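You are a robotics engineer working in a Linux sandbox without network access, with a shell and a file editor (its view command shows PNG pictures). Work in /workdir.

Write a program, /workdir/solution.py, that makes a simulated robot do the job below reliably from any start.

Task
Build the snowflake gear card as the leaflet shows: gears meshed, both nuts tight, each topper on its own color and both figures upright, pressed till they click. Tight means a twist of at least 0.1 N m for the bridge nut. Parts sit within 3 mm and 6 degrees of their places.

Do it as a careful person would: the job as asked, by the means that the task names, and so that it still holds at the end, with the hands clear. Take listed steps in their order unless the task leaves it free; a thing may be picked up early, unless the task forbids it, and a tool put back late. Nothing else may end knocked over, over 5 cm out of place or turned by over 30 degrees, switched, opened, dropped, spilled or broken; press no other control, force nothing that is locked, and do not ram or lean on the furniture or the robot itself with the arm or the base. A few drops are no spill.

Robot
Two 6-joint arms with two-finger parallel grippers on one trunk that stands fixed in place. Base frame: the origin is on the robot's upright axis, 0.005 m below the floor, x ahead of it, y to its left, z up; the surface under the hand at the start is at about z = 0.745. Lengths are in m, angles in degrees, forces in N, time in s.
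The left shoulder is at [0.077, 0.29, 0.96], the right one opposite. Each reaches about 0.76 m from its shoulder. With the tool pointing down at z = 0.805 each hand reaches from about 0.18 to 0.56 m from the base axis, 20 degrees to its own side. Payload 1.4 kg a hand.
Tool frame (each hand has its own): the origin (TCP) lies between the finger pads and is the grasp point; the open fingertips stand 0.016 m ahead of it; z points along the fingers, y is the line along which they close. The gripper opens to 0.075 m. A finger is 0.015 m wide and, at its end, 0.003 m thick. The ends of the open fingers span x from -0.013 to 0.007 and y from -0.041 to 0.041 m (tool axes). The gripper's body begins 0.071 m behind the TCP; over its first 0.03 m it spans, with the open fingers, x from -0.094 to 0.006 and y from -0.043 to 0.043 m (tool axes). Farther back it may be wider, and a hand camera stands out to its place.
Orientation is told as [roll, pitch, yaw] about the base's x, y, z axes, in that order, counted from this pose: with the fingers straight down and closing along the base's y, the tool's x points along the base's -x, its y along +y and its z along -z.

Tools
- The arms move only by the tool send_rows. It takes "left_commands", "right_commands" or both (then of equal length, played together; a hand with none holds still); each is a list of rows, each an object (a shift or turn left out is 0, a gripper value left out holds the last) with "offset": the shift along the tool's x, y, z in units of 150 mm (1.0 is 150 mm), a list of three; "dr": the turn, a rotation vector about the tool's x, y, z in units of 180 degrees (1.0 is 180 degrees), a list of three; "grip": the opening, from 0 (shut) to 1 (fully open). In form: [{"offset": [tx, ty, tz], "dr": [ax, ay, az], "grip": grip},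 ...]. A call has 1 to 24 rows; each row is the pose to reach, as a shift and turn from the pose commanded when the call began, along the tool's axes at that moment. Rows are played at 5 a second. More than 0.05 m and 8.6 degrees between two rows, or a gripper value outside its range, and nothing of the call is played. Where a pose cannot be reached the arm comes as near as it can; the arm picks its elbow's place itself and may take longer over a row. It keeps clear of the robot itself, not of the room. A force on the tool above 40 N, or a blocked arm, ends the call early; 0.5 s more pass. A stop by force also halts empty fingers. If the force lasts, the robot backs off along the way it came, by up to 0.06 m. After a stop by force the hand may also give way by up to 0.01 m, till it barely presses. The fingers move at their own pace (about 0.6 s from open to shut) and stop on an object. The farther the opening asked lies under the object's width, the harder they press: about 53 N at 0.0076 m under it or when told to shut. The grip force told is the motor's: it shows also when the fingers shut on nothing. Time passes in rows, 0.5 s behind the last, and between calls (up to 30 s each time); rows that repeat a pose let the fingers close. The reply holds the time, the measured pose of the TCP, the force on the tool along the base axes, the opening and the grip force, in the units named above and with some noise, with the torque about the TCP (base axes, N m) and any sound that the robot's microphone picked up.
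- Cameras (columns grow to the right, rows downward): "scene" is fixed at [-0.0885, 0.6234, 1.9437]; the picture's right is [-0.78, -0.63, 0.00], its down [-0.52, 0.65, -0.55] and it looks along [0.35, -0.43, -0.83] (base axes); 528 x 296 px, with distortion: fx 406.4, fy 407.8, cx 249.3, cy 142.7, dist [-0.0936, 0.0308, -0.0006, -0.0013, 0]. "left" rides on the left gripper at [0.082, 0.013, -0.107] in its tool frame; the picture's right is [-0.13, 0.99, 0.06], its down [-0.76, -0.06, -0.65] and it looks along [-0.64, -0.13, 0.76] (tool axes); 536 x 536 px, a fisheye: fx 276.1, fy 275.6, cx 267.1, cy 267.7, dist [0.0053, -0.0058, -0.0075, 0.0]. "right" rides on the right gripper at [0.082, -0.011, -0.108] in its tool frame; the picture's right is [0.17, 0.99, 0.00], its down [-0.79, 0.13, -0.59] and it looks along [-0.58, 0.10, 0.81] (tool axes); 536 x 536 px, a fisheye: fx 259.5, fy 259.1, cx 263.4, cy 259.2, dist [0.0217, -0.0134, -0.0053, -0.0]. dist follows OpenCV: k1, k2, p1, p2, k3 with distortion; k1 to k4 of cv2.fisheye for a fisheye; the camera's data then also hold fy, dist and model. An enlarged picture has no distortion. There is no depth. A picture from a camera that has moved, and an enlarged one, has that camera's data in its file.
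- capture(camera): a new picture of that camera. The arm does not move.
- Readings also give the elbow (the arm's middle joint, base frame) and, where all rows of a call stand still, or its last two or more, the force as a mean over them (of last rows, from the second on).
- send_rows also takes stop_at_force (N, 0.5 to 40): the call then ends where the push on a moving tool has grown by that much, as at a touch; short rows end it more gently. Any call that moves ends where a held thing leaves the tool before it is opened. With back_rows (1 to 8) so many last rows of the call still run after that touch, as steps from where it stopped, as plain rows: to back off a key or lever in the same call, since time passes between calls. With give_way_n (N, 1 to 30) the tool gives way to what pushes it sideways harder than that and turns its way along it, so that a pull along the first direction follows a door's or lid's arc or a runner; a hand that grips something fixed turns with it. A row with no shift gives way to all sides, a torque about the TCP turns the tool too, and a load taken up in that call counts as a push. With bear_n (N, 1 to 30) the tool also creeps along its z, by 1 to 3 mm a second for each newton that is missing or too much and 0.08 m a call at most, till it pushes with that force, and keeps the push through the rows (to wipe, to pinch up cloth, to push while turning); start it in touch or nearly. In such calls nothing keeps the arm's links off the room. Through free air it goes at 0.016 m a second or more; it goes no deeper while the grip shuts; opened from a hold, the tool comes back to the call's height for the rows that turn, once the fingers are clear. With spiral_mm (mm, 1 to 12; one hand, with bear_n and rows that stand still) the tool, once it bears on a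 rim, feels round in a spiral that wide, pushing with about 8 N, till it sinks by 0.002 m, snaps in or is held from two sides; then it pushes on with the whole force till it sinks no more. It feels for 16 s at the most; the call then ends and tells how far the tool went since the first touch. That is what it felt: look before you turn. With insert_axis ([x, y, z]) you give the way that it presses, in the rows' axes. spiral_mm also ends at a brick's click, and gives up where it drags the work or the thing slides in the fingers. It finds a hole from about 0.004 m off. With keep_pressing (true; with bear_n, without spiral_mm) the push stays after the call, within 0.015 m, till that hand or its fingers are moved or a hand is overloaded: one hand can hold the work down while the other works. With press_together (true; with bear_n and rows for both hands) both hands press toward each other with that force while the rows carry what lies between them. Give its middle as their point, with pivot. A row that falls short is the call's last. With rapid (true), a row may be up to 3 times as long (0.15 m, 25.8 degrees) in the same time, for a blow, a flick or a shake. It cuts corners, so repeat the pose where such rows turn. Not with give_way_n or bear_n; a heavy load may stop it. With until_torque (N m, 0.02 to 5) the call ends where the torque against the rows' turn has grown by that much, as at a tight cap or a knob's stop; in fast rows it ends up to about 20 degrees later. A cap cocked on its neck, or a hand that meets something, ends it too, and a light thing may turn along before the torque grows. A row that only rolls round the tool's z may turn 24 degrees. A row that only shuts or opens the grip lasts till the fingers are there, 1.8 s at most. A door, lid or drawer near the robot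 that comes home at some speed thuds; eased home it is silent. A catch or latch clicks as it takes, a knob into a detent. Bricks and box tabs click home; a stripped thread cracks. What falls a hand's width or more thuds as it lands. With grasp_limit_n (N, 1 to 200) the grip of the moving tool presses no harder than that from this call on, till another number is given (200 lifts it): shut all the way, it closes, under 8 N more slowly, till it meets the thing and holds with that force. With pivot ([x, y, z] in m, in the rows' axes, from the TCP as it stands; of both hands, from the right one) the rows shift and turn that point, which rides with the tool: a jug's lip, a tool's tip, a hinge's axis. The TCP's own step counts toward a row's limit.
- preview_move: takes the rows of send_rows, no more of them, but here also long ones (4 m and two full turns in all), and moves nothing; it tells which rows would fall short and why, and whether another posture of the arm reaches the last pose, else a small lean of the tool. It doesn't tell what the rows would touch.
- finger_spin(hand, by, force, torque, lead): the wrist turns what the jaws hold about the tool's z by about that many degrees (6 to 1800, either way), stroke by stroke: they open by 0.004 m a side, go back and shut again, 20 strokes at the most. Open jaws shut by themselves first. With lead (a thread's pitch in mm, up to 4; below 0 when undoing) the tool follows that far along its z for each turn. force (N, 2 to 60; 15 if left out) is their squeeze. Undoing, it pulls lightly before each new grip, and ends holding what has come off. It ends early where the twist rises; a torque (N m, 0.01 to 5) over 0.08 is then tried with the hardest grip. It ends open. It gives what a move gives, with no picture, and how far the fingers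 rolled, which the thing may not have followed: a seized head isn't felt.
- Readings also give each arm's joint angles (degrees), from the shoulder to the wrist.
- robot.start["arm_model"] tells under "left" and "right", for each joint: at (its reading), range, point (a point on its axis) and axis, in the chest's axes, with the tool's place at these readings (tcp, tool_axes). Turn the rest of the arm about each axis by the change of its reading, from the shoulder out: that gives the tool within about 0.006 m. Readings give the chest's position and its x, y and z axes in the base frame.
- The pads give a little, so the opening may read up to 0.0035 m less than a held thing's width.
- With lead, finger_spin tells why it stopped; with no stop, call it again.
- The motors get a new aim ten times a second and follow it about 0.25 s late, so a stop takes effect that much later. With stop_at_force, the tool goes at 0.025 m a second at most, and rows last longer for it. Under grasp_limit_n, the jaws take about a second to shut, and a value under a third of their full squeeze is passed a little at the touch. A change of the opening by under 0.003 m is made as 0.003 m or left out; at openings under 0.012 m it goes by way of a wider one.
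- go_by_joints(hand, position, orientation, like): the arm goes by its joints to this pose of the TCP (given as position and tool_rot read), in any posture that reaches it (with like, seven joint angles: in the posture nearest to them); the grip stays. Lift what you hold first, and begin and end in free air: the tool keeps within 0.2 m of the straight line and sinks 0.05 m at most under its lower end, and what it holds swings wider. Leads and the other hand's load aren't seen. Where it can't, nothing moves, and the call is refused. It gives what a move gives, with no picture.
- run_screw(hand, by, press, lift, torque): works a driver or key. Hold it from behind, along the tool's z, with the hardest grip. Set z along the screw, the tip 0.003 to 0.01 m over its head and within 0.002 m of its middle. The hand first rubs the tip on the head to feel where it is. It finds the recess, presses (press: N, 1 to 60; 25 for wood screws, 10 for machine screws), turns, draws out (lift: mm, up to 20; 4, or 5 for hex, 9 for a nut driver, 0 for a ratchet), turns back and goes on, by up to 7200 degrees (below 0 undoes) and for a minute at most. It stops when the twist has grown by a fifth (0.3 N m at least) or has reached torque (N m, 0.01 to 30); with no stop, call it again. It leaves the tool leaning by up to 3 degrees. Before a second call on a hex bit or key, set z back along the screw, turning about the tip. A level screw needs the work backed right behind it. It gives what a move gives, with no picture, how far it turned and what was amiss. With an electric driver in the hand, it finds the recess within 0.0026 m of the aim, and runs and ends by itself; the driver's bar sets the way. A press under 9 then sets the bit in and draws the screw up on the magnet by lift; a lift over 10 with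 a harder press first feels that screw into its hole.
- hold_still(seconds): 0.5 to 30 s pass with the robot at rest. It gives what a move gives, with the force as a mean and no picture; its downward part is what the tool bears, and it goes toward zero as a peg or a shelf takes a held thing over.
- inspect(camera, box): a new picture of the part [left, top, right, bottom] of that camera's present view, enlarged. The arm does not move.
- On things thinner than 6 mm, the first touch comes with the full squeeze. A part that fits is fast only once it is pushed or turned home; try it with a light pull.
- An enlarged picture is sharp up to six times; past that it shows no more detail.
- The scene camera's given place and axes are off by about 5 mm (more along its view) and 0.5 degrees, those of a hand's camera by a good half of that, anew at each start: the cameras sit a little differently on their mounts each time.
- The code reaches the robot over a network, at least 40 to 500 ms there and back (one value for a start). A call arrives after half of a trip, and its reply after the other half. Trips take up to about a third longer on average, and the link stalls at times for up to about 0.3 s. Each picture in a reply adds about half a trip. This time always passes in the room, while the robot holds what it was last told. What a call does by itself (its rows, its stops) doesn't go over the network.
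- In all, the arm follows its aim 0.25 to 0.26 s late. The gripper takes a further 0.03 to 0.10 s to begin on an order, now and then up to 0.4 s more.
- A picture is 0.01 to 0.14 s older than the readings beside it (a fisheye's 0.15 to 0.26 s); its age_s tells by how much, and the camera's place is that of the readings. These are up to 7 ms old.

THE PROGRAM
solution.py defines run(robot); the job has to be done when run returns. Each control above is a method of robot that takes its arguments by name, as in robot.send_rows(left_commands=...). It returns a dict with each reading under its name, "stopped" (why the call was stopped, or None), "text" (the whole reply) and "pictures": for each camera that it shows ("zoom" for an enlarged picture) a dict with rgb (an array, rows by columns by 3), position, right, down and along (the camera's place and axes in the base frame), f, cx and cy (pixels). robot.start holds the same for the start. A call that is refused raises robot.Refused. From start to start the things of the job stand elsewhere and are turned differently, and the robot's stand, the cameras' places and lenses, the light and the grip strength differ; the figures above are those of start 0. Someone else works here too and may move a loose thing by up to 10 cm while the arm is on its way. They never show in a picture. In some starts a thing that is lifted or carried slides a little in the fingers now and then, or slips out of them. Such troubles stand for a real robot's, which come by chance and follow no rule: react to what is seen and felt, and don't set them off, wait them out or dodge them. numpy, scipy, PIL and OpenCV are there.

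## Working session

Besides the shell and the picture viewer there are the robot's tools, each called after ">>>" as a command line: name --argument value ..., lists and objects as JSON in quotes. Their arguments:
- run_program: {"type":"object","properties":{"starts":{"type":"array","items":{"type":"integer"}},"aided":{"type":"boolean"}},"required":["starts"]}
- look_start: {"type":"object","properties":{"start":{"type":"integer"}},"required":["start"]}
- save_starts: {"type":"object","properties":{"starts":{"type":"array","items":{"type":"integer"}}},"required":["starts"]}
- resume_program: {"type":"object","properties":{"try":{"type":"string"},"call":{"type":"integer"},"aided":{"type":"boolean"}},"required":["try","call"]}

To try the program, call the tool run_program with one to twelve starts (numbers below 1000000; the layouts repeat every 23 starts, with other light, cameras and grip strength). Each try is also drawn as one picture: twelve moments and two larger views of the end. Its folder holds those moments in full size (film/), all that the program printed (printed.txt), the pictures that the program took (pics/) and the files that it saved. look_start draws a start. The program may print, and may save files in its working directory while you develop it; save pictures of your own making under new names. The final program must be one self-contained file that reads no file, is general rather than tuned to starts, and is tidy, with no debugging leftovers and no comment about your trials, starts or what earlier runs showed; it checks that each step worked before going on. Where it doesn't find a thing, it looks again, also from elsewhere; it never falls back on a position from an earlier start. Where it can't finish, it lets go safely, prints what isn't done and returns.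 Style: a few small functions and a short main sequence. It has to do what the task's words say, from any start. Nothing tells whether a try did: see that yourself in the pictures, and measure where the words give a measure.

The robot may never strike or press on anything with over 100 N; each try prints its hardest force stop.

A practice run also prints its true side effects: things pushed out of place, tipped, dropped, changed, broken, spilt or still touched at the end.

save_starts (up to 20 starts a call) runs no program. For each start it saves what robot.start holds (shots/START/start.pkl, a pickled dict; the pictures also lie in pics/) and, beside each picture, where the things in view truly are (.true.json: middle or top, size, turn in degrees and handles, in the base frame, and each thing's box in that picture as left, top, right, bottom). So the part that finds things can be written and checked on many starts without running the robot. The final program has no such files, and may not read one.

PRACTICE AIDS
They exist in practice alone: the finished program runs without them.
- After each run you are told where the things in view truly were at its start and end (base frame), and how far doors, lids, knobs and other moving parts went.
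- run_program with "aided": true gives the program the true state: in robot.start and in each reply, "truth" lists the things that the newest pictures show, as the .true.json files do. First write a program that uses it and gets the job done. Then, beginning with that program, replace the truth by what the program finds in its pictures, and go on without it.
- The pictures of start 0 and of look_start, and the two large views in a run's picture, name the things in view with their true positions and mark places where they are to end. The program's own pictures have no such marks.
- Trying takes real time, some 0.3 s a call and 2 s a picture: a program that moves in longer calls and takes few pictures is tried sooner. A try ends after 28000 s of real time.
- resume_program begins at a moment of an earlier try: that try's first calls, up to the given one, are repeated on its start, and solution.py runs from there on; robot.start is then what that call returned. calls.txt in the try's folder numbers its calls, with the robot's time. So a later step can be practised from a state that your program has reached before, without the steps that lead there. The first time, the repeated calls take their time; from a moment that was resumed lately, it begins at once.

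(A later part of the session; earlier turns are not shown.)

```bash
cd /workdir && cat src/a_core.py src/b_*.py | head -520
```

```text
"""Builds the snowflake gear card.

Robot poses are in millimetres and radians. The kit is described in its own units (the card is
220 units long); how many millimetres a unit has is measured at the start.
"""
import contextlib
import functools
import itertools
import re

import cv2
import numpy as np
from numpy.linalg import inv, norm
from scipy import fft, ndimage, optimize
from scipy.spatial import KDTree
from scipy.spatial.transform import Rotation

DEG = np.pi / 180
X, Y, Z = np.eye(3)


class Trouble(Exception):
    """A step did not work out."""


class Stopped(Trouble):
    """The robot ended a move early."""


class Missing(Exception):
    """A part is nowhere to be found."""


MISHAPS = (Trouble, ValueError, IndexError)               # a fit that goes astray may end in a numerical error


# ---------------------------------------------------------------- geometry

def frame(shift=(0, 0, 0), turn=(0, 0, 0)):
    pose = np.eye(4)
    pose[:3, :3] = cv2.Rodrigues(np.array(turn, float))[0]
    pose[:3, 3] = shift
    return pose


def apply(pose, points):
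    return np.asarray(points, float) @ pose[:3, :3].T + pose[:3, 3]


def apply_each(poses, points):
    return points @ np.swapaxes(poses[..., :3, :3], -1, -2) + poses[..., None, :3, 3]


def rotvec(pose):
    return Rotation.from_matrix(pose[:3, :3]).as_rotvec()


def yaw(pose):
    return np.arctan2(pose[1, 0] - pose[0, 1], pose[0, 0] + pose[1, 1])


def tilt(pose):
    return np.arccos(min(1, pose[2, 2]))


def wrap(angle, period=2 * np.pi):
    return (angle + period / 2) % period - period / 2


def between(a, b, share):
    """The pose that share of the straight way from a to b."""
    step = inv(a) @ b
    return a @ frame(step[:3, 3] * share, rotvec(step) * share)


def raised(pose, height):
    return frame(Z * height) @ pose


def hand_pose(point, heading, lean, roll=0):
    """The camera looks along heading; the fingers lean that way by lean, and sideways by roll."""
    return frame(point, Z * heading) @ frame(turn=X * roll) @ frame(turn=Y * (np.pi - lean))


# ---------------------------------------------------------------- arms

LINKS = [((0, 0, 0), Z), ((20, 0, 0), Y), ((0, 0, 264), Y), ((245, 0, 60), Y), ((0, 0, -73.9), X), ((0, 0, 0), Z)]
TOOL = frame((-44.5, 0, -166.4), Y * np.pi)
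JOINT_RANGE = np.array([[-140, -85, -66, -175, -85, -116], [140, 110, 83, -3, 85, 116]]) * DEG
MID_POSTURE = np.array([0, 18, 18, -36, 0, 0]) * DEG
STIFFNESS = np.array([80, 80, 80, 10, 10, 10]) * 1e3      # N mm per radian
FRICTION = np.array([.19, .98, .46, .43, .3, .26]) * DEG  # how far a joint trails its command
SAG = np.array([0, .19, .06, .06, 0, 0]) * DEG


class Arm:
    """One arm. `q` are the joints as read, `aim` as commanded; `pose` is where the hand truly is."""

    def __init__(self, robot, name):
        self.robot, self.name, self.partner = robot, name, None
        self.side = 1 if name == "left" else -1
        self.shoulder = np.array([60, 300 * self.side, 960.])
        self.errors = np.zeros((3, 6))                    # per joint: offset, flex, backlash
        self.slack, self.drift, self.fade = np.zeros(6), np.zeros(3), 50
        self.strain, self.clicked = 0, False
        self.q = self.aim = self.joints(self.read_pose(robot.start))
        self.read(robot.start)
        self.mount = self.told_mount = inv(self.read_pose(robot.start)) @ camera_pose(robot.start["pictures"][name])

    def chain(self, q, jacobian=True):
        """The hand's pose, and the Jacobian, at joints q."""
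        pose, points, axes = frame(self.shoulder), [], []
        for (shift, axis), angle in zip(LINKS, q):
            pose = pose @ frame(shift, axis * angle)
            points.append(pose[:3, 3])
            axes.append(pose[:3, :3] @ axis)
        pose = pose @ TOOL
        return (pose, np.c_[np.cross(axes, pose[:3, 3] - points), axes].T) if jacobian else pose

    def joints(self, poses):
        """The joints that give a pose, or each of many; NaN beyond the arm's length."""
        wrist = np.moveaxis(poses @ inv(TOOL), (-2, -1), (0, 1))
        x, y, z = (wrist[n, 3] - self.shoulder[n] for n in range(3))
        swing = np.arctan2(y, x)
        outward = wrist[0] * np.cos(swing) + wrist[1] * np.sin(swing)
        across = wrist[1] * np.cos(swing) - wrist[0] * np.sin(swing)
        pitch = np.arctan2(outward[2], wrist[2, 2])
        out, up = np.hypot(x, y) - 20 + 73.9 * np.sin(pitch), z + 73.9 * np.cos(pitch)
        fore = np.hypot(245, 60)
        cosine = (out ** 2 + up ** 2 - 264 ** 2 - fore ** 2) / (2 * 264 * fore)
        bend = np.arccos(np.where(abs(cosine) < 1, cosine, np.nan))
        lift = np.arctan2(out, up) - np.arctan2(fore * np.sin(bend), 264 + fore * cosine)
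        elbow = bend - np.arctan2(245, 60)
        return np.stack([swing, lift, elbow, pitch - lift - elbow, -np.arcsin(np.clip(across[2], -1, 1)),
                         np.arctan2(across[0], across[1])], -1)

    def error_terms(self, q, slack):
        """What each joint's offset, flex under the hand's weight and backlash are multiplied by."""
        pose, jacobian = self.chain(q)
        lever = -jacobian.T @ np.r_[Z, np.cross(pose[:3, :3] @ (-40, 0, -120), Z)] / 500
        return np.array([np.ones(6), lever, slack])

    def drift_at(self, q):
        """The hand lies a fixed way from where its joints put it, but less so as the elbow straightens."""
        outward = abs(self.drift[0] * np.cos(q[..., :1]) + self.drift[1] * np.sin(q[..., :1])) + 1e-6
        return self.drift * np.minimum(1, self.fade * np.sin((q[..., 2:3] + 1.33) / 2) / outward)

    def true_pose(self, q, terms=None):
        terms = self.error_terms(q, self.slack) if terms is None else terms
        return frame(self.drift_at(q)) @ self.chain(q + (self.errors * terms).sum(0), False)

    @property
    def pose(self):
        return self.true_pose(self.q)

    def readings(self, poses, error):
        drift, moved = self.drift, poses.copy()
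        for _ in range(8):
            moved[..., :3, 3] = poses[..., :3, 3] - drift
            q = self.joints(moved) - error
            drift, before = self.drift_at(q), drift
            if not (abs(drift - before) > .02).any():
                break
        return q

    def solve_roughly(self, poses):
        return self.readings(poses, (self.errors * self.error_terms(MID_POSTURE, np.zeros(6))).sum(0))

    def solve(self, pose):
        """The joint readings at which the hand is truly at a pose."""
        q = self.solve_roughly(pose)
        return self.readings(pose, (self.errors * self.error_terms(q, self.slack)).sum(0)) if np.isfinite(q).all() else q

    def margin(self, poses):
        """How far the joints stay from their limits at each pose; negative where it is out of reach."""
        q = self.solve_roughly(poses)
        return np.nan_to_num(np.minimum(q - JOINT_RANGE[0], JOINT_RANGE[1] - q).min(-1), nan=-1)

    def read_pose(self, reply):
        turn = Rotation.from_euler("xyz", reply[self.name + "_tool_rot"], degrees=True).as_rotvec()
        return frame(np.multiply(reply[self.name + "_position"], 1000), turn) @ frame(turn=Y * np.pi)

    def note(self, pose):
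        q = self.joints(pose)
        self.q, self.slack = q, np.clip(self.slack + (q - self.q) / (.2 * DEG), -1, 1)

    def read(self, reply):
        self.note(self.read_pose(reply))
        self.width, self.twist = reply[self.name + "_gripper_width"] * 1000, reply[self.name + "_torque"][2]
        return reply

    def call(self, control, **arguments):
        try:
            reply = getattr(self.robot, control)(**arguments)
        except self.robot.Refused as refusal:
            raise Trouble(refusal) from None
        self.clicked |= bool(re.search("^heard.*(snap|click)", reply["text"], re.MULTILINE))
        return reply

    def resync(self, aim):
        """Commands an absolute pose, so that the commanded pose is known again."""
        pose, self.aim, self.strain = self.chain(aim, False), self.q, 0
        angles = Rotation.from_matrix((pose @ frame(turn=Y * np.pi))[:3, :3]).as_euler("xyz", degrees=True)
        with contextlib.suppress(Trouble):
            self.read(self.call("go_by_joints", hand=self.name, position=(pose[:3, 3] / 1000).tolist(), orientation=angles.tolist()))
            self.aim = aim

    def divide(self, a, b, rapid):
        """The rows that lead from one aim to the next."""
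        size = np.max(norm((self.chain(a)[1] @ (b - a)).reshape(2, 3), axis=1) / (40, .14))
        return np.linspace(a, b, int(size / (3 if rapid else 1)) + 2)[1:]

    def play(self, aims, opening=None, **options):
        """Commands the joint aims, five a second."""
        if not np.isfinite(aims).all():
            raise Trouble("out of reach")
        aims = [step for a, b in zip([self.aim] + aims, aims) for step in self.divide(a, b, "rapid" in options)]
        grip = {} if opening is None else {"grip": float(np.clip(opening / 75, 0, 1))}
        for first in range(0, len(aims), 24):
            batch, origin = aims[first:first + 24], inv(self.chain(self.aim, False))
            steps = [origin @ self.chain(aim, False) for aim in batch]
            rows = [{"offset": (s[:3, 3] / 150).round(9).tolist(), "dr": (rotvec(s) / np.pi).round(9).tolist(), **grip}
                    for s in steps]
            reply = self.read(self.call("send_rows", **{self.name + "_commands": rows}, **options))
            self.aim = batch[-1]
            if reply["stopped"] or "out of reach" in reply["text"]:
                self.partner.read(reply)
                for arm in (self.partner, self):
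                    arm.resync(arm.q)
                raise Stopped(reply["stopped"]) if reply["stopped"] else Trouble("out of reach")

    def grip(self, opening):
        try:
            self.play([self.aim], opening)
        except Trouble as trouble:
            if "force" in str(trouble) and opening < self.width:
                raise
            self.play([self.aim], opening)

    def press(self, force):
        """Pushes straight down with a force (N) on what the hand touches."""
        before, self.strain = self.strain, -force * self.chain(self.q)[1][2] / STIFFNESS
        self.play([self.aim + (self.strain - before) * share for share in (.25, .5, .75, 1, 1)])

    def relax(self):
        if np.any(self.strain):
            self.press(0)

    def follow(self, path, **options):
        """Runs through joint readings, leading each joint by its friction."""
        aims, last, lead, self.strain = [], self.q, np.zeros(6), 0
        for q in path:
            lead, last = np.clip(lead + (q - last) / (.03 * DEG), -1, 1), q
            aims.append(q + lead * FRICTION - SAG)
        TRACK(self, path, lead)
        self.play(aims + aims[-1:], **options)
        TRACK(self)

    def swing(self, pose, dodge=lambda pose: pose, **options):
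        """Goes to a pose, all joints together; dodge shifts each pose on the way out of harm."""
        q = self.solve(pose)
        if not np.isfinite(q).all():
            raise Trouble("out of reach")
        way = [self.true_pose(self.q + (q - self.q) * s) for s in np.linspace(0, 1, 30)]
        way = np.vstack([self.q, np.clip([self.solve(dodge(step)) for step in way], *JOINT_RANGE), q])
        way = way[np.isfinite(way).all(1)]
        speeds = np.array([self.chain(a)[1] @ (b - a) for a, b in zip(way, way[1:])])
        rows = np.r_[0, np.cumsum(np.maximum(norm(speeds[:, :3], axis=1) / 20, norm(speeds[:, 3:], axis=1) / (4 * DEG)))]
        times = eased(int(rows[-1]) + 2) * rows[-1]
        self.follow(np.transpose([np.interp(times, rows, joint) for joint in way.T]), **options)

    def glide(self, pose, pace=8, **options):
        """Goes to a pose along a straight line, by about pace mm a row."""
        here = self.pose
        step = inv(here) @ pose
        count = int(max(norm(step[:3, 3]) / pace, norm(rotvec(step)) / (4 * DEG))) + 2
        shift = self.q - self.solve(here)
        self.follow([self.solve(between(here, pose, s)) + shift for s in eased(count)], **options)

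    def lift(self, height):
        self.glide(raised(self.pose, height))

    def lower(self, pose, height, bias=(0, 0, 0), **options):
        """Comes straight down to a pose from that height, aiming off by bias."""
        heights = height * np.r_[1, 1, 1 - eased(int(height / 3) + 2)]
        self.follow([self.solve(frame(Z * step + bias) @ pose) for step in heights], **options)
        LOG("   lower %.0f" % height, (self.pose - pose)[:3, 3], "bias", np.array(bias))

    def shot(self, picture):
        self.note(camera_pose(picture) @ inv(self.told_mount))
        return Shot(picture, self)

    def look(self):
        return self.shot(self.call("capture", camera=self.name)["pictures"][self.name])

    def zoom(self, point, radius):
        """An enlarged picture of what lies within radius of a point."""
        lens = Shot(self.robot.start["pictures"][self.name], self)
        centre = apply(inv(lens.pose), point)
        pixels = lens.project(centre + radius * np.array([X, -X, Y, -Y]))
        half = np.clip(np.ptp(pixels, axis=0).max() / 2, 45, 200)
        middle = np.clip(pixels.mean(0), half, np.array(lens.rgb.shape[1::-1]) - half - 1)
        box = np.r_[middle - half, middle + half].astype(int).tolist()
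        return self.shot(self.call("inspect", camera=self.name, box=box)["pictures"]["zoom"])


def eased(count):
    return (1 - np.cos(np.arange(1, count + 1) * np.pi / count)) / 2


# ---------------------------------------------------------------- pictures

PLATE_FRONT, PLATE_TOP = 166, 862
FINGER = np.array([(7, -.5, 15), (-3, -.5, 15), (7, 3, 15), (-3, 3, 15), (7, 23, -53), (7, 0, -70),
                   (-60, 0, -60), (-60, 12, -60)])


def camera_pose(picture):
    axes = np.array([picture["right"], picture["down"], picture["along"]]).T
    return frame(np.multiply(picture["position"], 1000), Rotation.from_matrix(axes).as_rotvec())


def past_plate(points, eye):
    """Which lines of sight pass in front of the robot's mounting plate."""
    share = np.clip((PLATE_TOP - points[..., 2]) / (eye[..., 2] - points[..., 2]), 0, 1)
    return points[..., 0] + (eye[..., 0] - points[..., 0]) * share > PLATE_FRONT + 2


class Shot:
    """A picture from a hand camera, with the arm's state when it was taken."""

    def __init__(self, picture, arm):
        self.arm, self.q, self.width = arm, arm.q, arm.width
        self.terms = arm.error_terms(arm.q, arm.slack)
        self.rgb = picture["rgb"]
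        self.focal = np.array([picture["f"], picture.get("fy", picture["f"])])
        self.centre = np.array([picture["cx"], picture["cy"]])
        self.bend = np.r_[picture["dist"][::-1], 1] if picture.get("model") == "fisheye" else None
        self.clear = None

    @property
    def pose(self):
        return self.arm.true_pose(self.q, self.terms) @ self.arm.mount

    def project(self, points):
        """Pixels of points given in the camera's frame."""
        if self.bend is None:
            return points[..., :2] / np.maximum(points[..., 2:], 1) * self.focal + self.centre
        off_axis = norm(points[..., :2], axis=-1, keepdims=True) + 1e-9
        angle = np.minimum(np.arctan2(off_axis, points[..., 2:]), 1.4)
        return points[..., :2] / off_axis * angle * np.polyval(self.bend, angle ** 2) * self.focal + self.centre

    def shows(self, points):
        """Which points (camera's frame) lie in the picture and not behind the robot's own parts."""
        if self.clear is None:
            self.clear = self.unhidden()
        pixels, camera = np.clip(self.project(points), 0, np.array(self.clear.shape[::-1]) - 1).round().astype(int), self.pose
        return (self.clear[pixels[..., 1], pixels[..., 0]] > 0) & past_plate(apply(camera, points), camera[:3, 3])

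    def unhidden(self):
        clear = np.zeros(self.rgb.shape[:2], np.uint8)
        clear[1:-1, 1:-1] = 1
        if self.bend is not None:
            rows, columns = np.indices(clear.shape)
            clear[np.hypot(columns - self.centre[0], rows - self.centre[1]) > 1.06 * self.focal[0]] = 0
        solids = [(FINGER + Y * self.width / 2) * (1, side, 1) for side in (1, -1)]
        for solid in solids + [list(itertools.product((7, -94), (55, -55), (-66, -160)))]:
            pixels = self.project(apply(inv(self.arm.mount), solid))
            cv2.fillConvexPoly(clear, cv2.convexHull(pixels.astype(np.int32)), 0)
        return cv2.erode(clear, np.ones((7, 7), np.uint8))

    def colours(self, pixels):
        return cv2.remap(self.rgb, pixels.astype(np.float32), None, cv2.INTER_CUBIC,
                         borderMode=cv2.BORDER_REPLICATE).astype(np.float32)

    def flattened(self, plane, xs, ys):
        """The picture laid onto a plane (a pose in the camera's frame), and where that is seen."""
        points = apply(plane, np.stack(np.meshgrid(xs, ys, 0), -1)[:, :, 0])
        return self.colours(self.project(points)), self.shows(points)


# ---------------------------------------------------------------- edge models
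# An edge sample is a row of: point, direction along the edge, and the way the colour changes across
# it from its left to its right as the camera sees it (zero where any change will do).

ANY, DARKER, LIGHTER = (0, 0, 0), (-.5, -1, -.25), (.5, 1, .25)


def polyline(corners, z=0, change=ANY, step=1.0, closed=True):
    corners = np.c_[corners.real, corners.imag] if np.iscomplexobj(corners) else np.array(corners, float)
    if corners.shape[1] == 2:
        corners = np.c_[corners, np.full(len(corners), z)]
    samples = []
    for a, b in list(zip(corners, np.roll(corners, -1, 0)))[:None if closed else -1]:
        count = max(1, round(norm(b - a) / step))
        samples += [np.r_[a + (b - a) * (n + .5) / count, (b - a) / norm(b - a), change] for n in range(count)]
    return np.array(samples)


def rectangle(x, y, *style):
    return polyline([(-x, -y), (x, -y), (x, y), (-x, y)], *style)


def circle(radius, z, change=ANY, centre=(0, 0), step=1.0):
    angles = np.linspace(0, 2 * np.pi, int(2 * np.pi * radius / step), endpoint=False)
    c, s, zero = np.cos(angles), np.sin(angles), 0 * angles
    return np.c_[centre[0] + radius * c, centre[1] + radius * s, zero + z, -s, c, zero, np.tile(change, (len(c), 1))]


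def flanks(post, eye):
    """The two upright outlines of a cylinder (x, y, radius, foot, top) seen from eye."""
    x, y, radius, foot, top = post
    toward = np.arctan2(eye[1] - y, eye[0] - x)
    spread = np.arccos(min(1, radius / np.hypot(eye[0] - x, eye[1] - y)))
    return np.array([(x + radius * np.cos(a), y + radius * np.sin(a), z, 0, 0, 1, *ANY)
                     for a in (toward - spread, toward + spread) for z in np.arange(foot + .5, top, .8)]).reshape(-1, 9)


def behind(points, posts, eye):
    """Which points the cylinders hide from eye."""
    hidden = np.zeros(len(points), bool)
    ray = eye - points
    for x, y, radius, foot, top in posts:
        low, high = np.sort([(level - points[:, 2]) / (ray[:, 2] + 1e-9) for level in (foot, top)], 0)
        offset = points[:, :2] - (x, y)
        nearest = np.clip(-(offset * ray[:, :2]).sum(1) / (ray[:, :2] ** 2).sum(1), np.maximum(low, 0), high)
        hidden |= (high > 1e-4) & (norm(offset + nearest[:, None] * ray[:, :2], axis=1) < radius - .05)
    return hidden


class Shape:
    """Edge samples, cylinders whose outlines count as edges too, and cylinders that only hide."""

    def __init__(self, edges, posts=(), covers=()):
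        self.edges, self.posts, self.covers = np.vstack(edges), list(posts), list(covers)

    def seen_from(self, eye):
        samples = np.vstack([self.edges] + [flanks(post, eye) for post in self.posts])
        return samples[~behind(samples[:, :3], self.posts + self.covers, eye)]


def find_edges(shot, pose, samples, reach):
    """Searches across each sample, up to reach pixels.

    Returns the edge's pixel, its normal, its strength, and how much it brightens along the normal (-1 to 1).
    """
    pixels = shot.project(apply(pose, samples[:, :3]))
    along = shot.project(apply(pose, samples[:, :3] + .01 * samples[:, 3:6])) - pixels
    normals = along[:, ::-1] * (-1, 1) / (norm(along, axis=1, keepdims=True) + 1e-12)
    steps = np.arange(-reach - 3, reach + 3.1, .5)
    profile = shot.colours(pixels[:, None] + steps[:, None] * normals[:, None])
    slope = ndimage.gaussian_filter1d(profile, 1.8, axis=1, order=1)
    change, rows = samples[:, None, 6:], np.arange(len(samples))
    response = np.where(change.any(2), (slope * change).sum(2), norm(slope, axis=2))
    peaks = np.maximum(response, 0) * (response == ndimage.maximum_filter1d(response, 3, axis=1))
    best = np.argmax((np.sqrt(peaks) * np.exp(-(steps / reach) ** 2 / 2))[:, 5:-5], 1) + 5
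    a, b, c = (response[rows, best + n] for n in (-1, 0, 1))
    found = steps[best] + np.clip((a - c) / (a - 2 * b + c - 1e-9), -1, 1) / 4
    before, after = (profile[rows, best + n].mean(1) + 10 for n in (-5, 5))
    edge = pixels + found[:, None] * normals
    a, b, c, d = (shot.colours((edge + i * normals + j * normals[:, ::-1] * (1, -1))[None])[0] for i in (-1, 1) for j in (-1, 1))
    aligned = norm(a - b + c - d, axis=1) < (.45 + .05 * reach) * norm(a + b - c - d, axis=1)
    return edge, normals, peaks[rows, best] * aligned, (after - before) / (after + before)


def fit(shot, shape, pose, unit, reaches, spread=(50, 50, 50, 1, 1, 1), own_hand=False):
    """Moves a shape's pose (in the camera's frame) onto the picture's edges.

    spread tells how far the pose given may be off along and about its own axes. Bright areas bleed into
    dark ones; by how much is fitted too. Returns the pose and the share of the edges in view that were met.
    """
    first, size, bleed = pose, np.diag([unit, unit, unit, 1]), 0
    prior, sharp = 1 / np.square([*spread, .5]), .5 if shot.bend is not None else 1.
    for reach in reaches:
        samples = shape.seen_from(inv(pose)[:3, 3] / unit)
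        samples = samples[shot.shows(apply(pose @ size, samples[:, :3])) | own_hand]
        if len(samples) < 20:
            return first, 0
        edge, normals, strength, rise = find_edges(shot, pose @ size, samples, reach)
        points = samples[:, :3] * unit

        def misses(shift=0):
            return ((shot.project(apply(pose, points + shift)) - edge) * normals).sum(1) - (bleed + .3) * rise

        pull = np.stack([misses(.01 * axis) - misses() for axis in (X, Y, Z)], 1) / .01
        jacobian = np.c_[pull, np.cross(points, pull), -rise]
        for width in (reach, reach / 2, max(reach / 4, sharp)):
            miss, moved = misses(), inv(first) @ pose
            weight = np.clip(strength / 4, 0, 1) / (1 + (miss / width) ** 2) ** 2 / (sharp + reach / 4) ** 2
            step = np.linalg.solve(jacobian.T * weight @ jacobian + np.diag(prior),
                                   -jacobian.T @ (weight * miss) - prior * np.r_[moved[:3, 3], rotvec(moved), bleed])
            pose, bleed = pose @ frame(step[:3], step[3:6]), bleed + step[6]
    return pose, np.mean((np.abs(misses()) < sharp) & (strength > 1))


def edge_field(shot, plane, unit, half):
    """The picture's edges on a plane, one cell a unit, as complex numbers of twice their angle."""
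    spots = (np.arange(-2 * half, 2 * half) - .5) / 2 * unit
    flat, seen = shot.flattened(inv(shot.pose) @ plane, spots, spots)
    flat = cv2.GaussianBlur(np.log(flat + 25), None, .8)
    slope = cv2.Sobel(flat, -1, 1, 0) + 1j * cv2.Sobel(flat, -1, 0, 1)
    energy = (abs(slope) ** 2).sum(2)
    field = -(slope ** 2).sum(2) / (energy + .02 + 6 * np.median(np.r_[energy[seen], 0])) * seen
    return field.reshape(2 * half, 2, 2 * half, 2).mean((1, 3)).astype(np.complex64)


def matches(field, outline, angles):
    """How well an outline (a function of its turn) matches an edge field at each cell, and at which of the angles."""
    spectrum, scores = fft.fft2(field), []
    for angle in angles:
        (spots, weights), turn, pattern = outline(angle), np.exp(1j * angle), np.zeros_like(field)
        cells = np.round(spots * turn)
        np.add.at(pattern, tuple(np.int_([cells.imag, cells.real]) % len(field)), weights * turn ** 2)
        scores.append(fft.ifft2(spectrum * fft.fft2(pattern).conj()).real)
    return np.max(scores, 0), angles[np.argmax(scores, 0)]
```

```bash
cd /workdir && cat src/e_*.py src/f_*.py
```

```text
# ---------------------------------------------------------------- the work place

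def hand_points(arm, opening):
    """Points on the fingers, the gripper's body and the camera, in the tool's frame."""
    points = []
    for z in (15, 11, 6, 0, -8, -18, -30, -45, -60):
        back, thick = np.interp(z, (-60, 15), (-60, -3)), np.interp(z, (-70, -47, -19, 11), (25, 21, 9.5, 3))
        points += [(x, side * (opening / 2 + y), z) for x in np.linspace(back, 7, 4) for y in (0, thick) for side in (1, -1)]
    for z, half in ((-71, 43), (-130, 48)):
        points += itertools.product((6, -44, -94), (-half, 0, half), [z])
    points += [*itertools.product([-97], range(-42, 43, 14), [-66]), *itertools.product((-10, -80), (-35, 35), (-180, -240))]
    ball = np.array([way for way in itertools.product((-1, 0, 1), repeat=3) if any(way)])
    return np.vstack([points, apply(arm.mount, -12 * Z) + 25 * ball / norm(ball, axis=1, keepdims=True)])


def gap(points, solid):
    """How far points lie outside an upright cylinder (x, y, radius, foot, top), stretched by a half length and width."""
    x, y, radius, foot, top, *stretch = solid
    flat = abs(points[..., :2] - (x, y)) - (stretch or 0)
    side = norm(np.maximum(flat, 0), axis=-1) + np.minimum(flat.max(-1), 0) - radius
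    return np.maximum(side, np.maximum(foot - points[..., 2], points[..., 2] - top))


def body_gap(arm, poses):
    """How far a hand stays from the robot's mounting plate and shoulders, truly and as the robot reads it."""
    q = arm.solve(hand_pose((240, 100 * arm.side, 800), 0, 0))
    misread = max(0, (arm.true_pose(q) - arm.chain(q, False))[0, 3])
    balls = apply_each(poses, np.array([(-11, 18, -53), (-11, -18, -53), (-73, 38, -72), (-73, -38, -72), apply(arm.mount, -20 * Z)]))
    solids = [(0, 0, 0, 800, PLATE_TOP, PLATE_FRONT - 13 + misread, 520), (60, 300, 62, 800, 1000), (60, -300, 62, 800, 1000)]
    return np.min([gap(balls, solid) - (62, 62, 42, 42, 38) for solid in solids], (0, -1))


def parking_pose(arm):
    return hand_pose((300, 420 * arm.side, 960), 25 * DEG * arm.side, 0)


def overview_pose(arm, step=0):
    return hand_pose((400 + 10 * step, (60 - 10 * step) * arm.side, 930), -25 * DEG * arm.side, 20 * DEG)


class Bench:
    """The arms, the card and the parts, as far as they are known."""

    def __init__(self, robot):
        self.robot, self.arms, self.working = robot, [Arm(robot, "left"), Arm(robot, "right")], None
        self.card, self.unit = None, 1.3
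        self.board, self.leaflet, self.mishaps = None, None, 0
        self.loose, self.built, self.load = [], {}, None      # built: each fitted part's pose on the card
        self.arms[0].partner, self.arms[1].partner = self.arms[::-1]

    def from_leaflet(self, points):
        """How far points lie beside the leaflet, and how far in front of it."""
        foot, half = self.leaflet or (self.card @ frame(Y * 150), 285)
        local = apply(inv(foot @ frame(Y * -8, X * -15 * DEG)), points)
        return abs(local[..., 0]) - half, -local[..., 1]

    def elbow_room(self, arm, poses, opening=75):
        """How far the hand keeps off the leaflet and the robot's body at each pose."""
        leaflet = np.maximum(*self.from_leaflet(apply_each(poses, hand_points(arm, opening)))).min(-1)
        return np.minimum(leaflet + 5, body_gap(arm, poses))

    def clearance(self, points, but=None):
        """How far each set of points stays from all things but one. It may brush the board."""
        plane, solids = self.board
        low = points[..., 2] < plane[2, 3] + 65
        near, gaps = points[low], np.full(low.shape, 20.)
        found = [gap(apply(inv(plane), near) + 3.5 * Z, solid) for solid in solids] + [near[:, 2] - plane[2, 3] + 9.5]
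        for part in [Part(CARD, self.card), *self.loose, *self.built]:
            if part is not but:
                close = abs(near[:, :2] - part.pose[:2, 3]).max(1) < (170 if part.kind in (CARD, STRIP) else 45)
                found[0][close] = np.minimum(found[0][close], part.gap(near[close], self.unit))
        gaps[low] = np.min(found, 0)
        return gaps.min(-1)

    def park(self, arm):
        self.swing(arm, parking_pose(arm))

    def swing(self, arm, pose, load=np.zeros((0, 3)), **options):
        """Moves the hand, and the points of its load, over all things and round the leaflet and the robot's body."""
        body = np.vstack([hand_points(arm, max(arm.width, options.get("opening", 0))), load])

        def dodge(step):
            step = raised(step, max(0, self.card[2, 3] + self.headroom() - apply(step, body)[:, 2].min()))
            beside, in_front = self.from_leaflet(apply(step, body))
            back = np.max((10 - in_front)[beside < 25], initial=0)
            forth = max(0, 15 - body_gap(arm, step), *(PLATE_FRONT + 10 - apply(step, load)[:, 0]))
            return frame(X * forth - self.card[:3, 1] * back) @ step

        arm.swing(pose, dodge if self.card is not None else np.array, **options)

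    def headroom(self):
        return 12 + self.unit * (33 if any(part.kind is TOPPER for part in self.built) else 23)

    def travel(self, arm, pose, **options):
        if self.working not in (None, arm):
            self.park(self.working)
        self.working = arm
        self.swing(arm, pose, **options)

    def nearest_arm(self, point):
        return min(self.arms, key=lambda arm: norm(arm.shoulder - point))

    def overlook(self, arm, point, distance, turn=0, lean=0, ahead=8 * DEG):
        """Points the camera at a point, from as near the given lean and turn (from the arm's direction) as it can."""
        toward = np.arctan2(*(point - arm.shoulder)[1::-1])
        sight = frame(-arm.mount[:3, 3] * (1, 0, 1) - distance * np.array([-np.sin(ahead), 0, np.cos(ahead)]))
        changes = sorted(itertools.product(range(-90, 91, 10), range(-50, 60, 5)), key=lambda c: np.hypot(c[0] / 2, c[1]))
        poses = np.array([hand_pose(point, toward + turn + a * DEG, lean + b * DEG) for a, b in changes]) @ sight
        poses = poses[(arm.margin(poses) > 3 * DEG) & (self.elbow_room(arm, poses) > 10)
                      & (apply_each(poses, hand_points(arm, 75))[..., 2].min(-1) > self.card[2, 3] + 50)]
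        if not len(poses):
            raise Trouble("no place to look from")
        self.travel(arm, poses[past_plate(point - 20 * X, (poses @ arm.mount)[:, :3, 3]).argmax()], opening=75)

    def card_in_view(self, shot):
        """The card's edges that no part hides in a picture."""
        if self.load:
            self.load.part.pose = self.load.arm.pose @ self.load.held
        points = apply(self.card, CARD.edges[:, None, :3] * self.unit)
        rays = points + (shot.pose[:3, 3] - points) * np.linspace(0, .8, 50)[:, None] ** 2
        hidden = np.zeros(len(points), bool)
        for part in [*self.loose, *self.built]:
            close = norm(rays - part.pose[:3, 3], axis=2).min(1) < (part.kind.radius + part.kind.height) * self.unit
            hidden[close] |= part.gap(rays[close], self.unit).min(1) < 2
        return Shape([CARD.edges[~hidden]])

    def see_card(self, arm):
        """Takes the card's pose anew from where the arm stands. Tells whether it was seen."""
        shot, fits = arm.look(), []
        edges = self.card_in_view(shot)
        for reaches, known in (((6,), True), ((24, 16, 12, 8), True), ((24, 16, 12, 8), False)):
            guess = inv(shot.pose) @ self.card if known else card_guess(shot, self.unit)
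            fits.append(fit(shot, edges, guess, self.unit, reaches + (4, 2, 2), (9, 9, 3, .02, .02, .1)))
            if fits[-1][1] > .9:
                break
        seen, share = max(fits, key=lambda found: found[1])
        LOG("  card %.2f %d" % (share, len(fits)), (inv(self.card) @ shot.pose @ seen)[:3, 3], "tilt %.1f" % (tilt(shot.pose @ seen) / DEG))
        if share > .65:
            self.card = shot.pose @ seen
            for part, place in self.built.items():
                part.pose = self.card @ place
        return share > .65

    def find_card(self, arm):
        if not self.see_card(arm):
            raise Trouble("the card is not to be seen")

    def add(self, part, place):
        self.loose.remove(part)
        self.built[part], part.pose = place, self.card @ place

    def lacking(self, kind):
        return kind.count - sum(part.kind is kind for part in self.built)

    def wanted(self):
        return [kind for kind in KINDS if self.lacking(kind)]

    def spot(self, shot, point, radius):
        """The loose parts that a picture shows around a point."""
        hints = [(match, kind, pose) for match, kind, pose in leads(shot, self.wanted(), frame(point), radius, self.unit)
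                 if max(self.from_leaflet(pose[:3, 3])) > 0
                 and not any(part.kind is kind and in_line(shot, part, Part(kind, pose), self.unit) for part in self.built)]
        return recognise(shot, hints, self.unit)

    def brass(self, shot, point):
        """The brass-coloured patches in a picture that no known part accounts for: (area, place)."""
        spots = np.arange(-110, 111, 2)
        flat, seen = shot.flattened(inv(shot.pose) @ frame(point), spots, spots)
        _, green, blue = np.moveaxis(np.log(flat + 10), 2, 0)
        patches = ndimage.binary_closing((blue - green < -.42) & seen, iterations=2)
        ends = point + np.stack(np.meshgrid(spots, spots, 0), -1)
        rays = ends + (shot.pose[:3, 3] - ends) * np.linspace(-.04, .2, 30)[:, None]
        for part in [*self.loose, *self.built]:
            if part.tint.imag < -.3:
                patches[patches] &= part.gap(rays[patches], self.unit).min(-1) > 2
        labels, count = ndimage.label(ndimage.binary_opening(patches, iterations=2))
        for patch in (labels == n + 1 for n in range(count)):
            ray = rays[patch].mean(0)
            place = ray[np.argmax(self.clearance(ray[:, None]) > 7)]
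            if max(self.from_leaflet(place)) > 0 and PLATE_FRONT + 30 < place[0] < 680:
                yield patch.sum() * 4, place

    def learn(self, parts):
        """Notes parts. Of several in one place the first counts, with the fullest colour, since gloss pales it."""
        known = []
        for part in (parts := parts + self.loose):
            if not any(same_place(part, other, self.unit) for other in known):
                part.tint = max((other.tint for other in parts if other.kind is part.kind and same_place(part, other, self.unit)), key=abs)
                known.append(part)
        self.loose = known


def survey(bench, turn=0):
    """Looks the table over, piece by piece. Returns the pictures and where they were aimed."""
    views = []
    for arm in bench.arms:
        for n, u in enumerate((70, 210, 350)):
            for v in (-190, -55, 80, 210)[::(-1) ** n]:
                point = apply(bench.card, (-u * arm.side, v, 2))
                with contextlib.suppress(Trouble):
                    bench.overlook(arm, point, 300, turn, abs(turn) * .4)
                    views.append((arm.zoom(point, 105), point))
    if bench.board is None:
        plane = raised(bench.card, -4.65 * bench.unit)
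        field = edge_map([shot for shot, _ in views], plane)
        foot, half = find_leaflet(field)
        bench.board, bench.leaflet = (plane, find_board(field)), (plane @ foot, half)
    bench.learn(sorted((part for view in views for part in bench.spot(*view, 135)), key=lambda part: -part.merit))
    LOG("SURVEY", [(p.kind.name, p.colour) for p in bench.loose if p.merit < .1], {k.name: n for k in bench.wanted() if (n := sum(p.kind is k for p in [*bench.loose, *bench.built]) - k.count)}, [p.colour for p in bench.loose if p.colour])
    return views


def calibrate(bench):
    """Finds the card, and from many views of it its size and how each arm truly moves."""
    for arm in bench.arms:
        arm.resync(arm.solve(parking_pose(arm)))
    views = []
    for arm in bench.arms:
        shots = []
        for n, (u, distance, turn, lean, ahead) in enumerate(CARD_VIEWS):
            if bench.card is None:
                bench.travel(arm, overview_pose(arm, n))
            else:
                point = apply(bench.card, X * u * arm.side)
                bench.overlook(arm, point, distance, turn * DEG * arm.side, lean * DEG, ahead * DEG)
            shots.append(shot := arm.look())
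            guesses = [card_guess(shot, bench.unit)] + ([] if bench.card is None else [inv(shot.pose) @ bench.card])
            seen, share = max((fit(shot, CARD, guess, bench.unit, (24, 16, 12, 8, 4, 2, 2))
                               for guess in guesses), key=lambda found: found[1])
            if share > .6 and tilt(shot.pose @ seen) < 12 * DEG:
                views.append((shot, seen))
                bench.card = frame((shot.pose @ seen)[:3, 3], Z * yaw(shot.pose @ seen))
        find_fingers(arm, shots)
    if len(views) < len(CARD_VIEWS):
        raise Trouble("the card is not to be seen")
    bench.card, bench.unit, misses = solve_errors(bench.arms, views, bench.unit)
    LOG("CALIBRATED", bench.unit, bench.card[:3, 3], len(views), np.sort(misses)[[len(misses) // 2, -3, -1]])
    if np.percentile(misses, 80) > 4:
        raise Trouble("the views of the card disagree")


CARD_VIEWS = [(0, 300, 0, 20, 10), (0, 280, 0, 0, 5), (-60, 260, 50, 0, 10), (-60, 240, -50, 0, 10), (-90, 220, 0, 0, 20),
              (-60, 200, 30, 25, 22), (-20, 200, 0, 30, 20), (20, 210, -20, 35, 18), (-40, 210, -50, 30, 15),
              (-60, 240, -80, 15, 10), (-80, 240, 80, 10, 10), (30, 240, 20, 20, 15)]



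# ---------------------------------------------------------------- choosing grips

LEANS = np.arange(45, -66, -5) * DEG
LEAN_COSTS = ((LEANS / DEG - 10) / 15) ** 2
LEVEL = 16       # how many of the leans suit a part that lies level
EVASIONS = [(0, 0), (2.5, 0), (2.5, 8), (2.5, -8)]  # mm higher, degrees of roll
PLAY = 3.5       # mm between each open finger and the part
PAD_GIVE = 1.7   # mm by which the opening reads less than a held part's width
STOP_COST = 4    # the cost of putting a part down and taking it anew
TIGHT_SPOT = 70  # the cost of a pose in which the hand may graze something


@functools.lru_cache(None)
def grips(kind, unit, count=LEVEL):
    """Poses of the hand in a part's frame, by hold and by lean and evasion; and what speaks against each."""
    poses, costs, leans = [], [], zip(LEANS[:count], LEAN_COSTS)
    fussy = 2.5 if kind in (STRIP, MAN, MUG) else 1
    for (x, y, z, heading, _, cost), (lean, lean_cost), (rise, roll) in itertools.product(kind.holds, leans, EVASIONS):
        contact = min(2 + lean / DEG / 8, 7)
        corner = max((edge - contact) * np.sin(lean) for edge in (-3, 7))
        poses.append(hand_pose((x * unit, y * unit, z * unit + corner + rise), heading, lean, roll * DEG) @ frame((-contact, 0, -15)))
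        costs.append(cost + fussy * (lean_cost + .6 * rise + 2.5 * abs(roll)))
    return np.reshape(poses, (len(kind.holds), -1, 4, 4)), np.reshape(costs, (len(kind.holds), -1))


def grips_on(bench, part):
    return grips(part.kind, bench.unit, LEVEL + int(tilt(part.pose) / (5 * DEG)))


def view_blocked(bench, arm, poses, part):
    """At which poses of a hand other things stand between its camera and the part at its fingertips."""
    return bench.clearance(apply_each(poses, np.linspace(arm.mount[:3, 3], 10 * Z, 16)[1:-4]), part) < 2


def awkwardness(bench, arm, poses, part=None):
    """What speaks against each pose of a hand that is around a part, or shut; infinite where it is impossible."""
    opening = part.kind.holds[:, 4].max() * bench.unit + 2 * PLAY if part else 0
    margin = np.minimum(arm.margin(poses), arm.margin(raised(poses, 40)))
    cost, usable = np.full(margin.shape, np.inf), margin > DEG
    poses = poses[usable]
    q, air = arm.solve_roughly(poses) / DEG, np.minimum(bench.elbow_room(arm, poses, opening), body_gap(arm, raised(poses, 30)))
    room = bench.clearance(apply_each(poses, hand_points(arm, opening)), part)
    in_sight = past_plate(poses[:, :3, 3] - 12 * X, raised(poses @ arm.mount, 30)[:, :3, 3])
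    posture = (6 * DEG / margin[usable]) ** 2 + ((q[:, [0, 4, 5]] / (80, 45, 150)) ** 2).sum(1) + (np.minimum(q[:, 2] + 25, 0) / 12) ** 2
    limits = (20 / air + 12 * (arm.margin(frame((15, 0, 40)) @ poses) < 0)) * (1 + bench.mishaps)
    crowding = 6 * np.clip(1 - room / 5.5, 0, 2) ** 2 + TIGHT_SPOT * (room < -1) + 4 * view_blocked(bench, arm, poses, part)
    backward, sideways = poses[:, 2, :2].T
    if part and part.kind in FALLEN:
        askew = 150 * sideways ** 2 + 150 * np.minimum(backward + .6, 0) ** 2
    else:
        askew = 30 * sideways ** 2 + 150 * np.maximum(backward - .5, 0) ** 2
    cost[usable] = np.where((air > .5) & (room > -3) & in_sight, posture + limits + crowding + askew, np.inf)
    return cost


def grip_costs(bench, part, pose):
    """The awkwardness of each arm's grips on a part at a pose."""
    return np.array([awkwardness(bench, arm, pose @ grips_on(bench, part)[0], part) for arm in bench.arms])


def carry_costs(bench, part, taking, setting):
    """What speaks against carrying a part by each grip. A round part may be set down turned any way."""
    if part.kind in GEARS:
        setting = np.max([np.roll(setting, n, 1) for n in (-1, 0, 1)], 0)
    if part.kind.period < np.pi:
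        setting = setting.min(1, keepdims=True)
    return grips_on(bench, part)[1] + taking + setting


def best_grip(bench, part, goal):
    """The best way to carry a part to a goal: cost, arm, the hand's pose in the part's frame, the part's width there."""
    costs = carry_costs(bench, part, grip_costs(bench, part, part.pose), grip_costs(bench, part, goal))
    change = 4 * bench.mishaps * np.random.default_rng(bench.mishaps).random((*costs.shape[:2], 1))
    side, hold, lean = np.unravel_index((costs + change).argmin(), costs.shape)
    return costs.min(), bench.arms[side], grips_on(bench, part)[0][hold, lean], part.kind.holds[hold, 4] * bench.unit


def free_places(bench, part):
    """Poses at which there is room for a part, its middle well on the board."""
    plane, (board, *_) = bench.board
    grid = np.array(list(itertools.product(range(-160, 161, 8), range(-40, 41, 8), [1])))
    places = plane @ [frame((u, v, 0), Z * turn) for u in range(-330, 331, 30) for v in range(-190, 111, 30)
                      if gap(np.array([u, v, 0]), (*board[:3], -99, 99, *board[5:])) < -35
                      for turn in (HEADINGS[u // 30 % 2::2] if part.kind.period > np.pi or part.kind in FALLEN else [0])]
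    footprints = apply_each(places, grid[Part(part.kind, frame()).gap(grid, bench.unit) < 10])
    free = (bench.clearance(footprints, part) > 3) & (bench.from_leaflet(footprints)[1].min(1) > 10)
    return np.random.default_rng(len(bench.loose)).permutation(places[free & (footprints[..., 0].min(1) > PLATE_FRONT + 10)])


def aslant(bench, part, place):
    """The pose in which a part touches down at a place if it keeps the slant that it has."""
    pose = frame(place[:3, 3], np.cross(Z, part.pose[:3, 2])) @ frame(turn=rotvec(place))
    return raised(pose, -(part.kind.edges[:, :2] @ pose[2, :2]).min() * bench.unit)


def best_stop(bench, part, goal=None):
    """The best place to put a part down, out of the way or as the first of one or two stops before a goal: cost, pose."""
    def leg(taking, setting):
        return carry_costs(bench, part, taking, setting).min()

    here = grip_costs(bench, part, part.pose)
    ideal = np.zeros_like(here)
    there = ideal if goal is None else grip_costs(bench, part, goal)
    if goal is not None and leg(here, there) <= leg(here, ideal) + leg(ideal, there) + 2 * STOP_COST:
        return np.inf, None
    places = free_places(bench, part)[:150 if part.kind is STRIP else 60]
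    if tilt(part.pose) > 8 * DEG:
        places[::2] = [aslant(bench, part, place) for place in places[::2]]
    stops = [grip_costs(bench, part, place) + 5 * tilt(place) for place in places]
    costs = np.array([leg(here, stop) + STOP_COST for stop in stops])
    last = np.array([leg(stop, there) for stop in stops])
    costs += [min(direct, *(leg(stop, stops[n]) + STOP_COST + last[n] for n in last.argsort()[:20]))
              for stop, direct in zip(stops, last)]
    return min([(np.inf, None), *zip(costs, places)], key=lambda stop: stop[0])


def tipping_place(bench, part):
    """Where a fallen part is best turned over: the place, and the pose in which it is let go there."""
    places, here, costs = free_places(bench, part)[:120], grip_costs(bench, part, part.pose), []
    goals = places @ frame(part.kind.righted[:3, 3] * bench.unit, rotvec(part.kind.righted))
    for place, goal in zip(places, goals):
        taking = np.minimum(here, grip_costs(bench, part, place) + 4 * STOP_COST)
        costs.append(carry_costs(bench, part, taking, grip_costs(bench, part, goal)).min())
    LOG("TIPPING", np.sort(costs)[:4], places[np.argmin(costs)][:3, 3], "yaw %.0f" % (yaw(places[np.argmin(costs)]) / DEG))
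    return places[np.argmin(costs)], goals[np.argmin(costs)]


def neighbours(bench, part, rises):
    """The other loose parts, nearest first, by their gap to this one when it is raised: (gap, part)."""
    points = apply(part.pose, part.kind.edges[:, :3] * bench.unit)[:, None] + np.outer(rises, Z)
    return sorted(((other.gap(points, bench.unit).min(), other) for other in bench.loose if other is not part), key=lambda found: found[0])


def widest_stroke(bench, arm, nut):
    """A grip on a nut from which it can be turned clockwise a long way, and how far that is."""
    poses, ways = grips(NUT, bench.unit)[0][:, ::len(EVASIONS)], []
    costs = awkwardness(bench, arm, nut.pose @ poses, nut) + LEAN_COSTS[:LEVEL]
    for steps in range(3, 13):
        worst = np.max([np.roll(costs, n, 0) for n in range(steps + 1)], 0)
        ways.append((worst.min() + 60 / steps, poses.reshape(-1, 4, 4)[worst.argmin()], steps * HEADINGS[1]))
    cost, grip, span = min(ways, key=lambda way: way[0])
    LOG("STROKE PLAN %.1f" % cost, "lean %.0f span %.0f" % (np.arcsin(-grip[2, 0]) / DEG, span / DEG))
    if cost == np.inf:
        raise Trouble("the nut is out of reach")
    return grip, span


def holding_pose(bench, arm, swept):
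    """Where on the card shut fingertips can hold it down, away from the points that the other hand sweeps."""
    poses = np.array([hand_pose(np.array([-arm.side * u, -38, 0]) * bench.unit, heading, lean) @ frame((-6, 0, -15))
                      for u in (45, 90) for heading in HEADINGS for lean in LEANS[:LEVEL]])
    room = KDTree(swept).query(apply_each(bench.card @ poses, hand_points(arm, 0)))[0].min(-1)
    costs = awkwardness(bench, arm, bench.card @ poses) + (60 / room) ** 4 + abs(poses[:, 0, 3]) / 30
    costs += np.resize(LEAN_COSTS[:LEVEL], len(poses))
    LOG("HOLD PLAN %.1f" % costs.min(), poses[costs.argmin()][:3, 3], "room %.0f" % room[costs.argmin()])
    if costs.min() == np.inf:
        raise Trouble("the card cannot be held")
    return poses[costs.argmin()]
```

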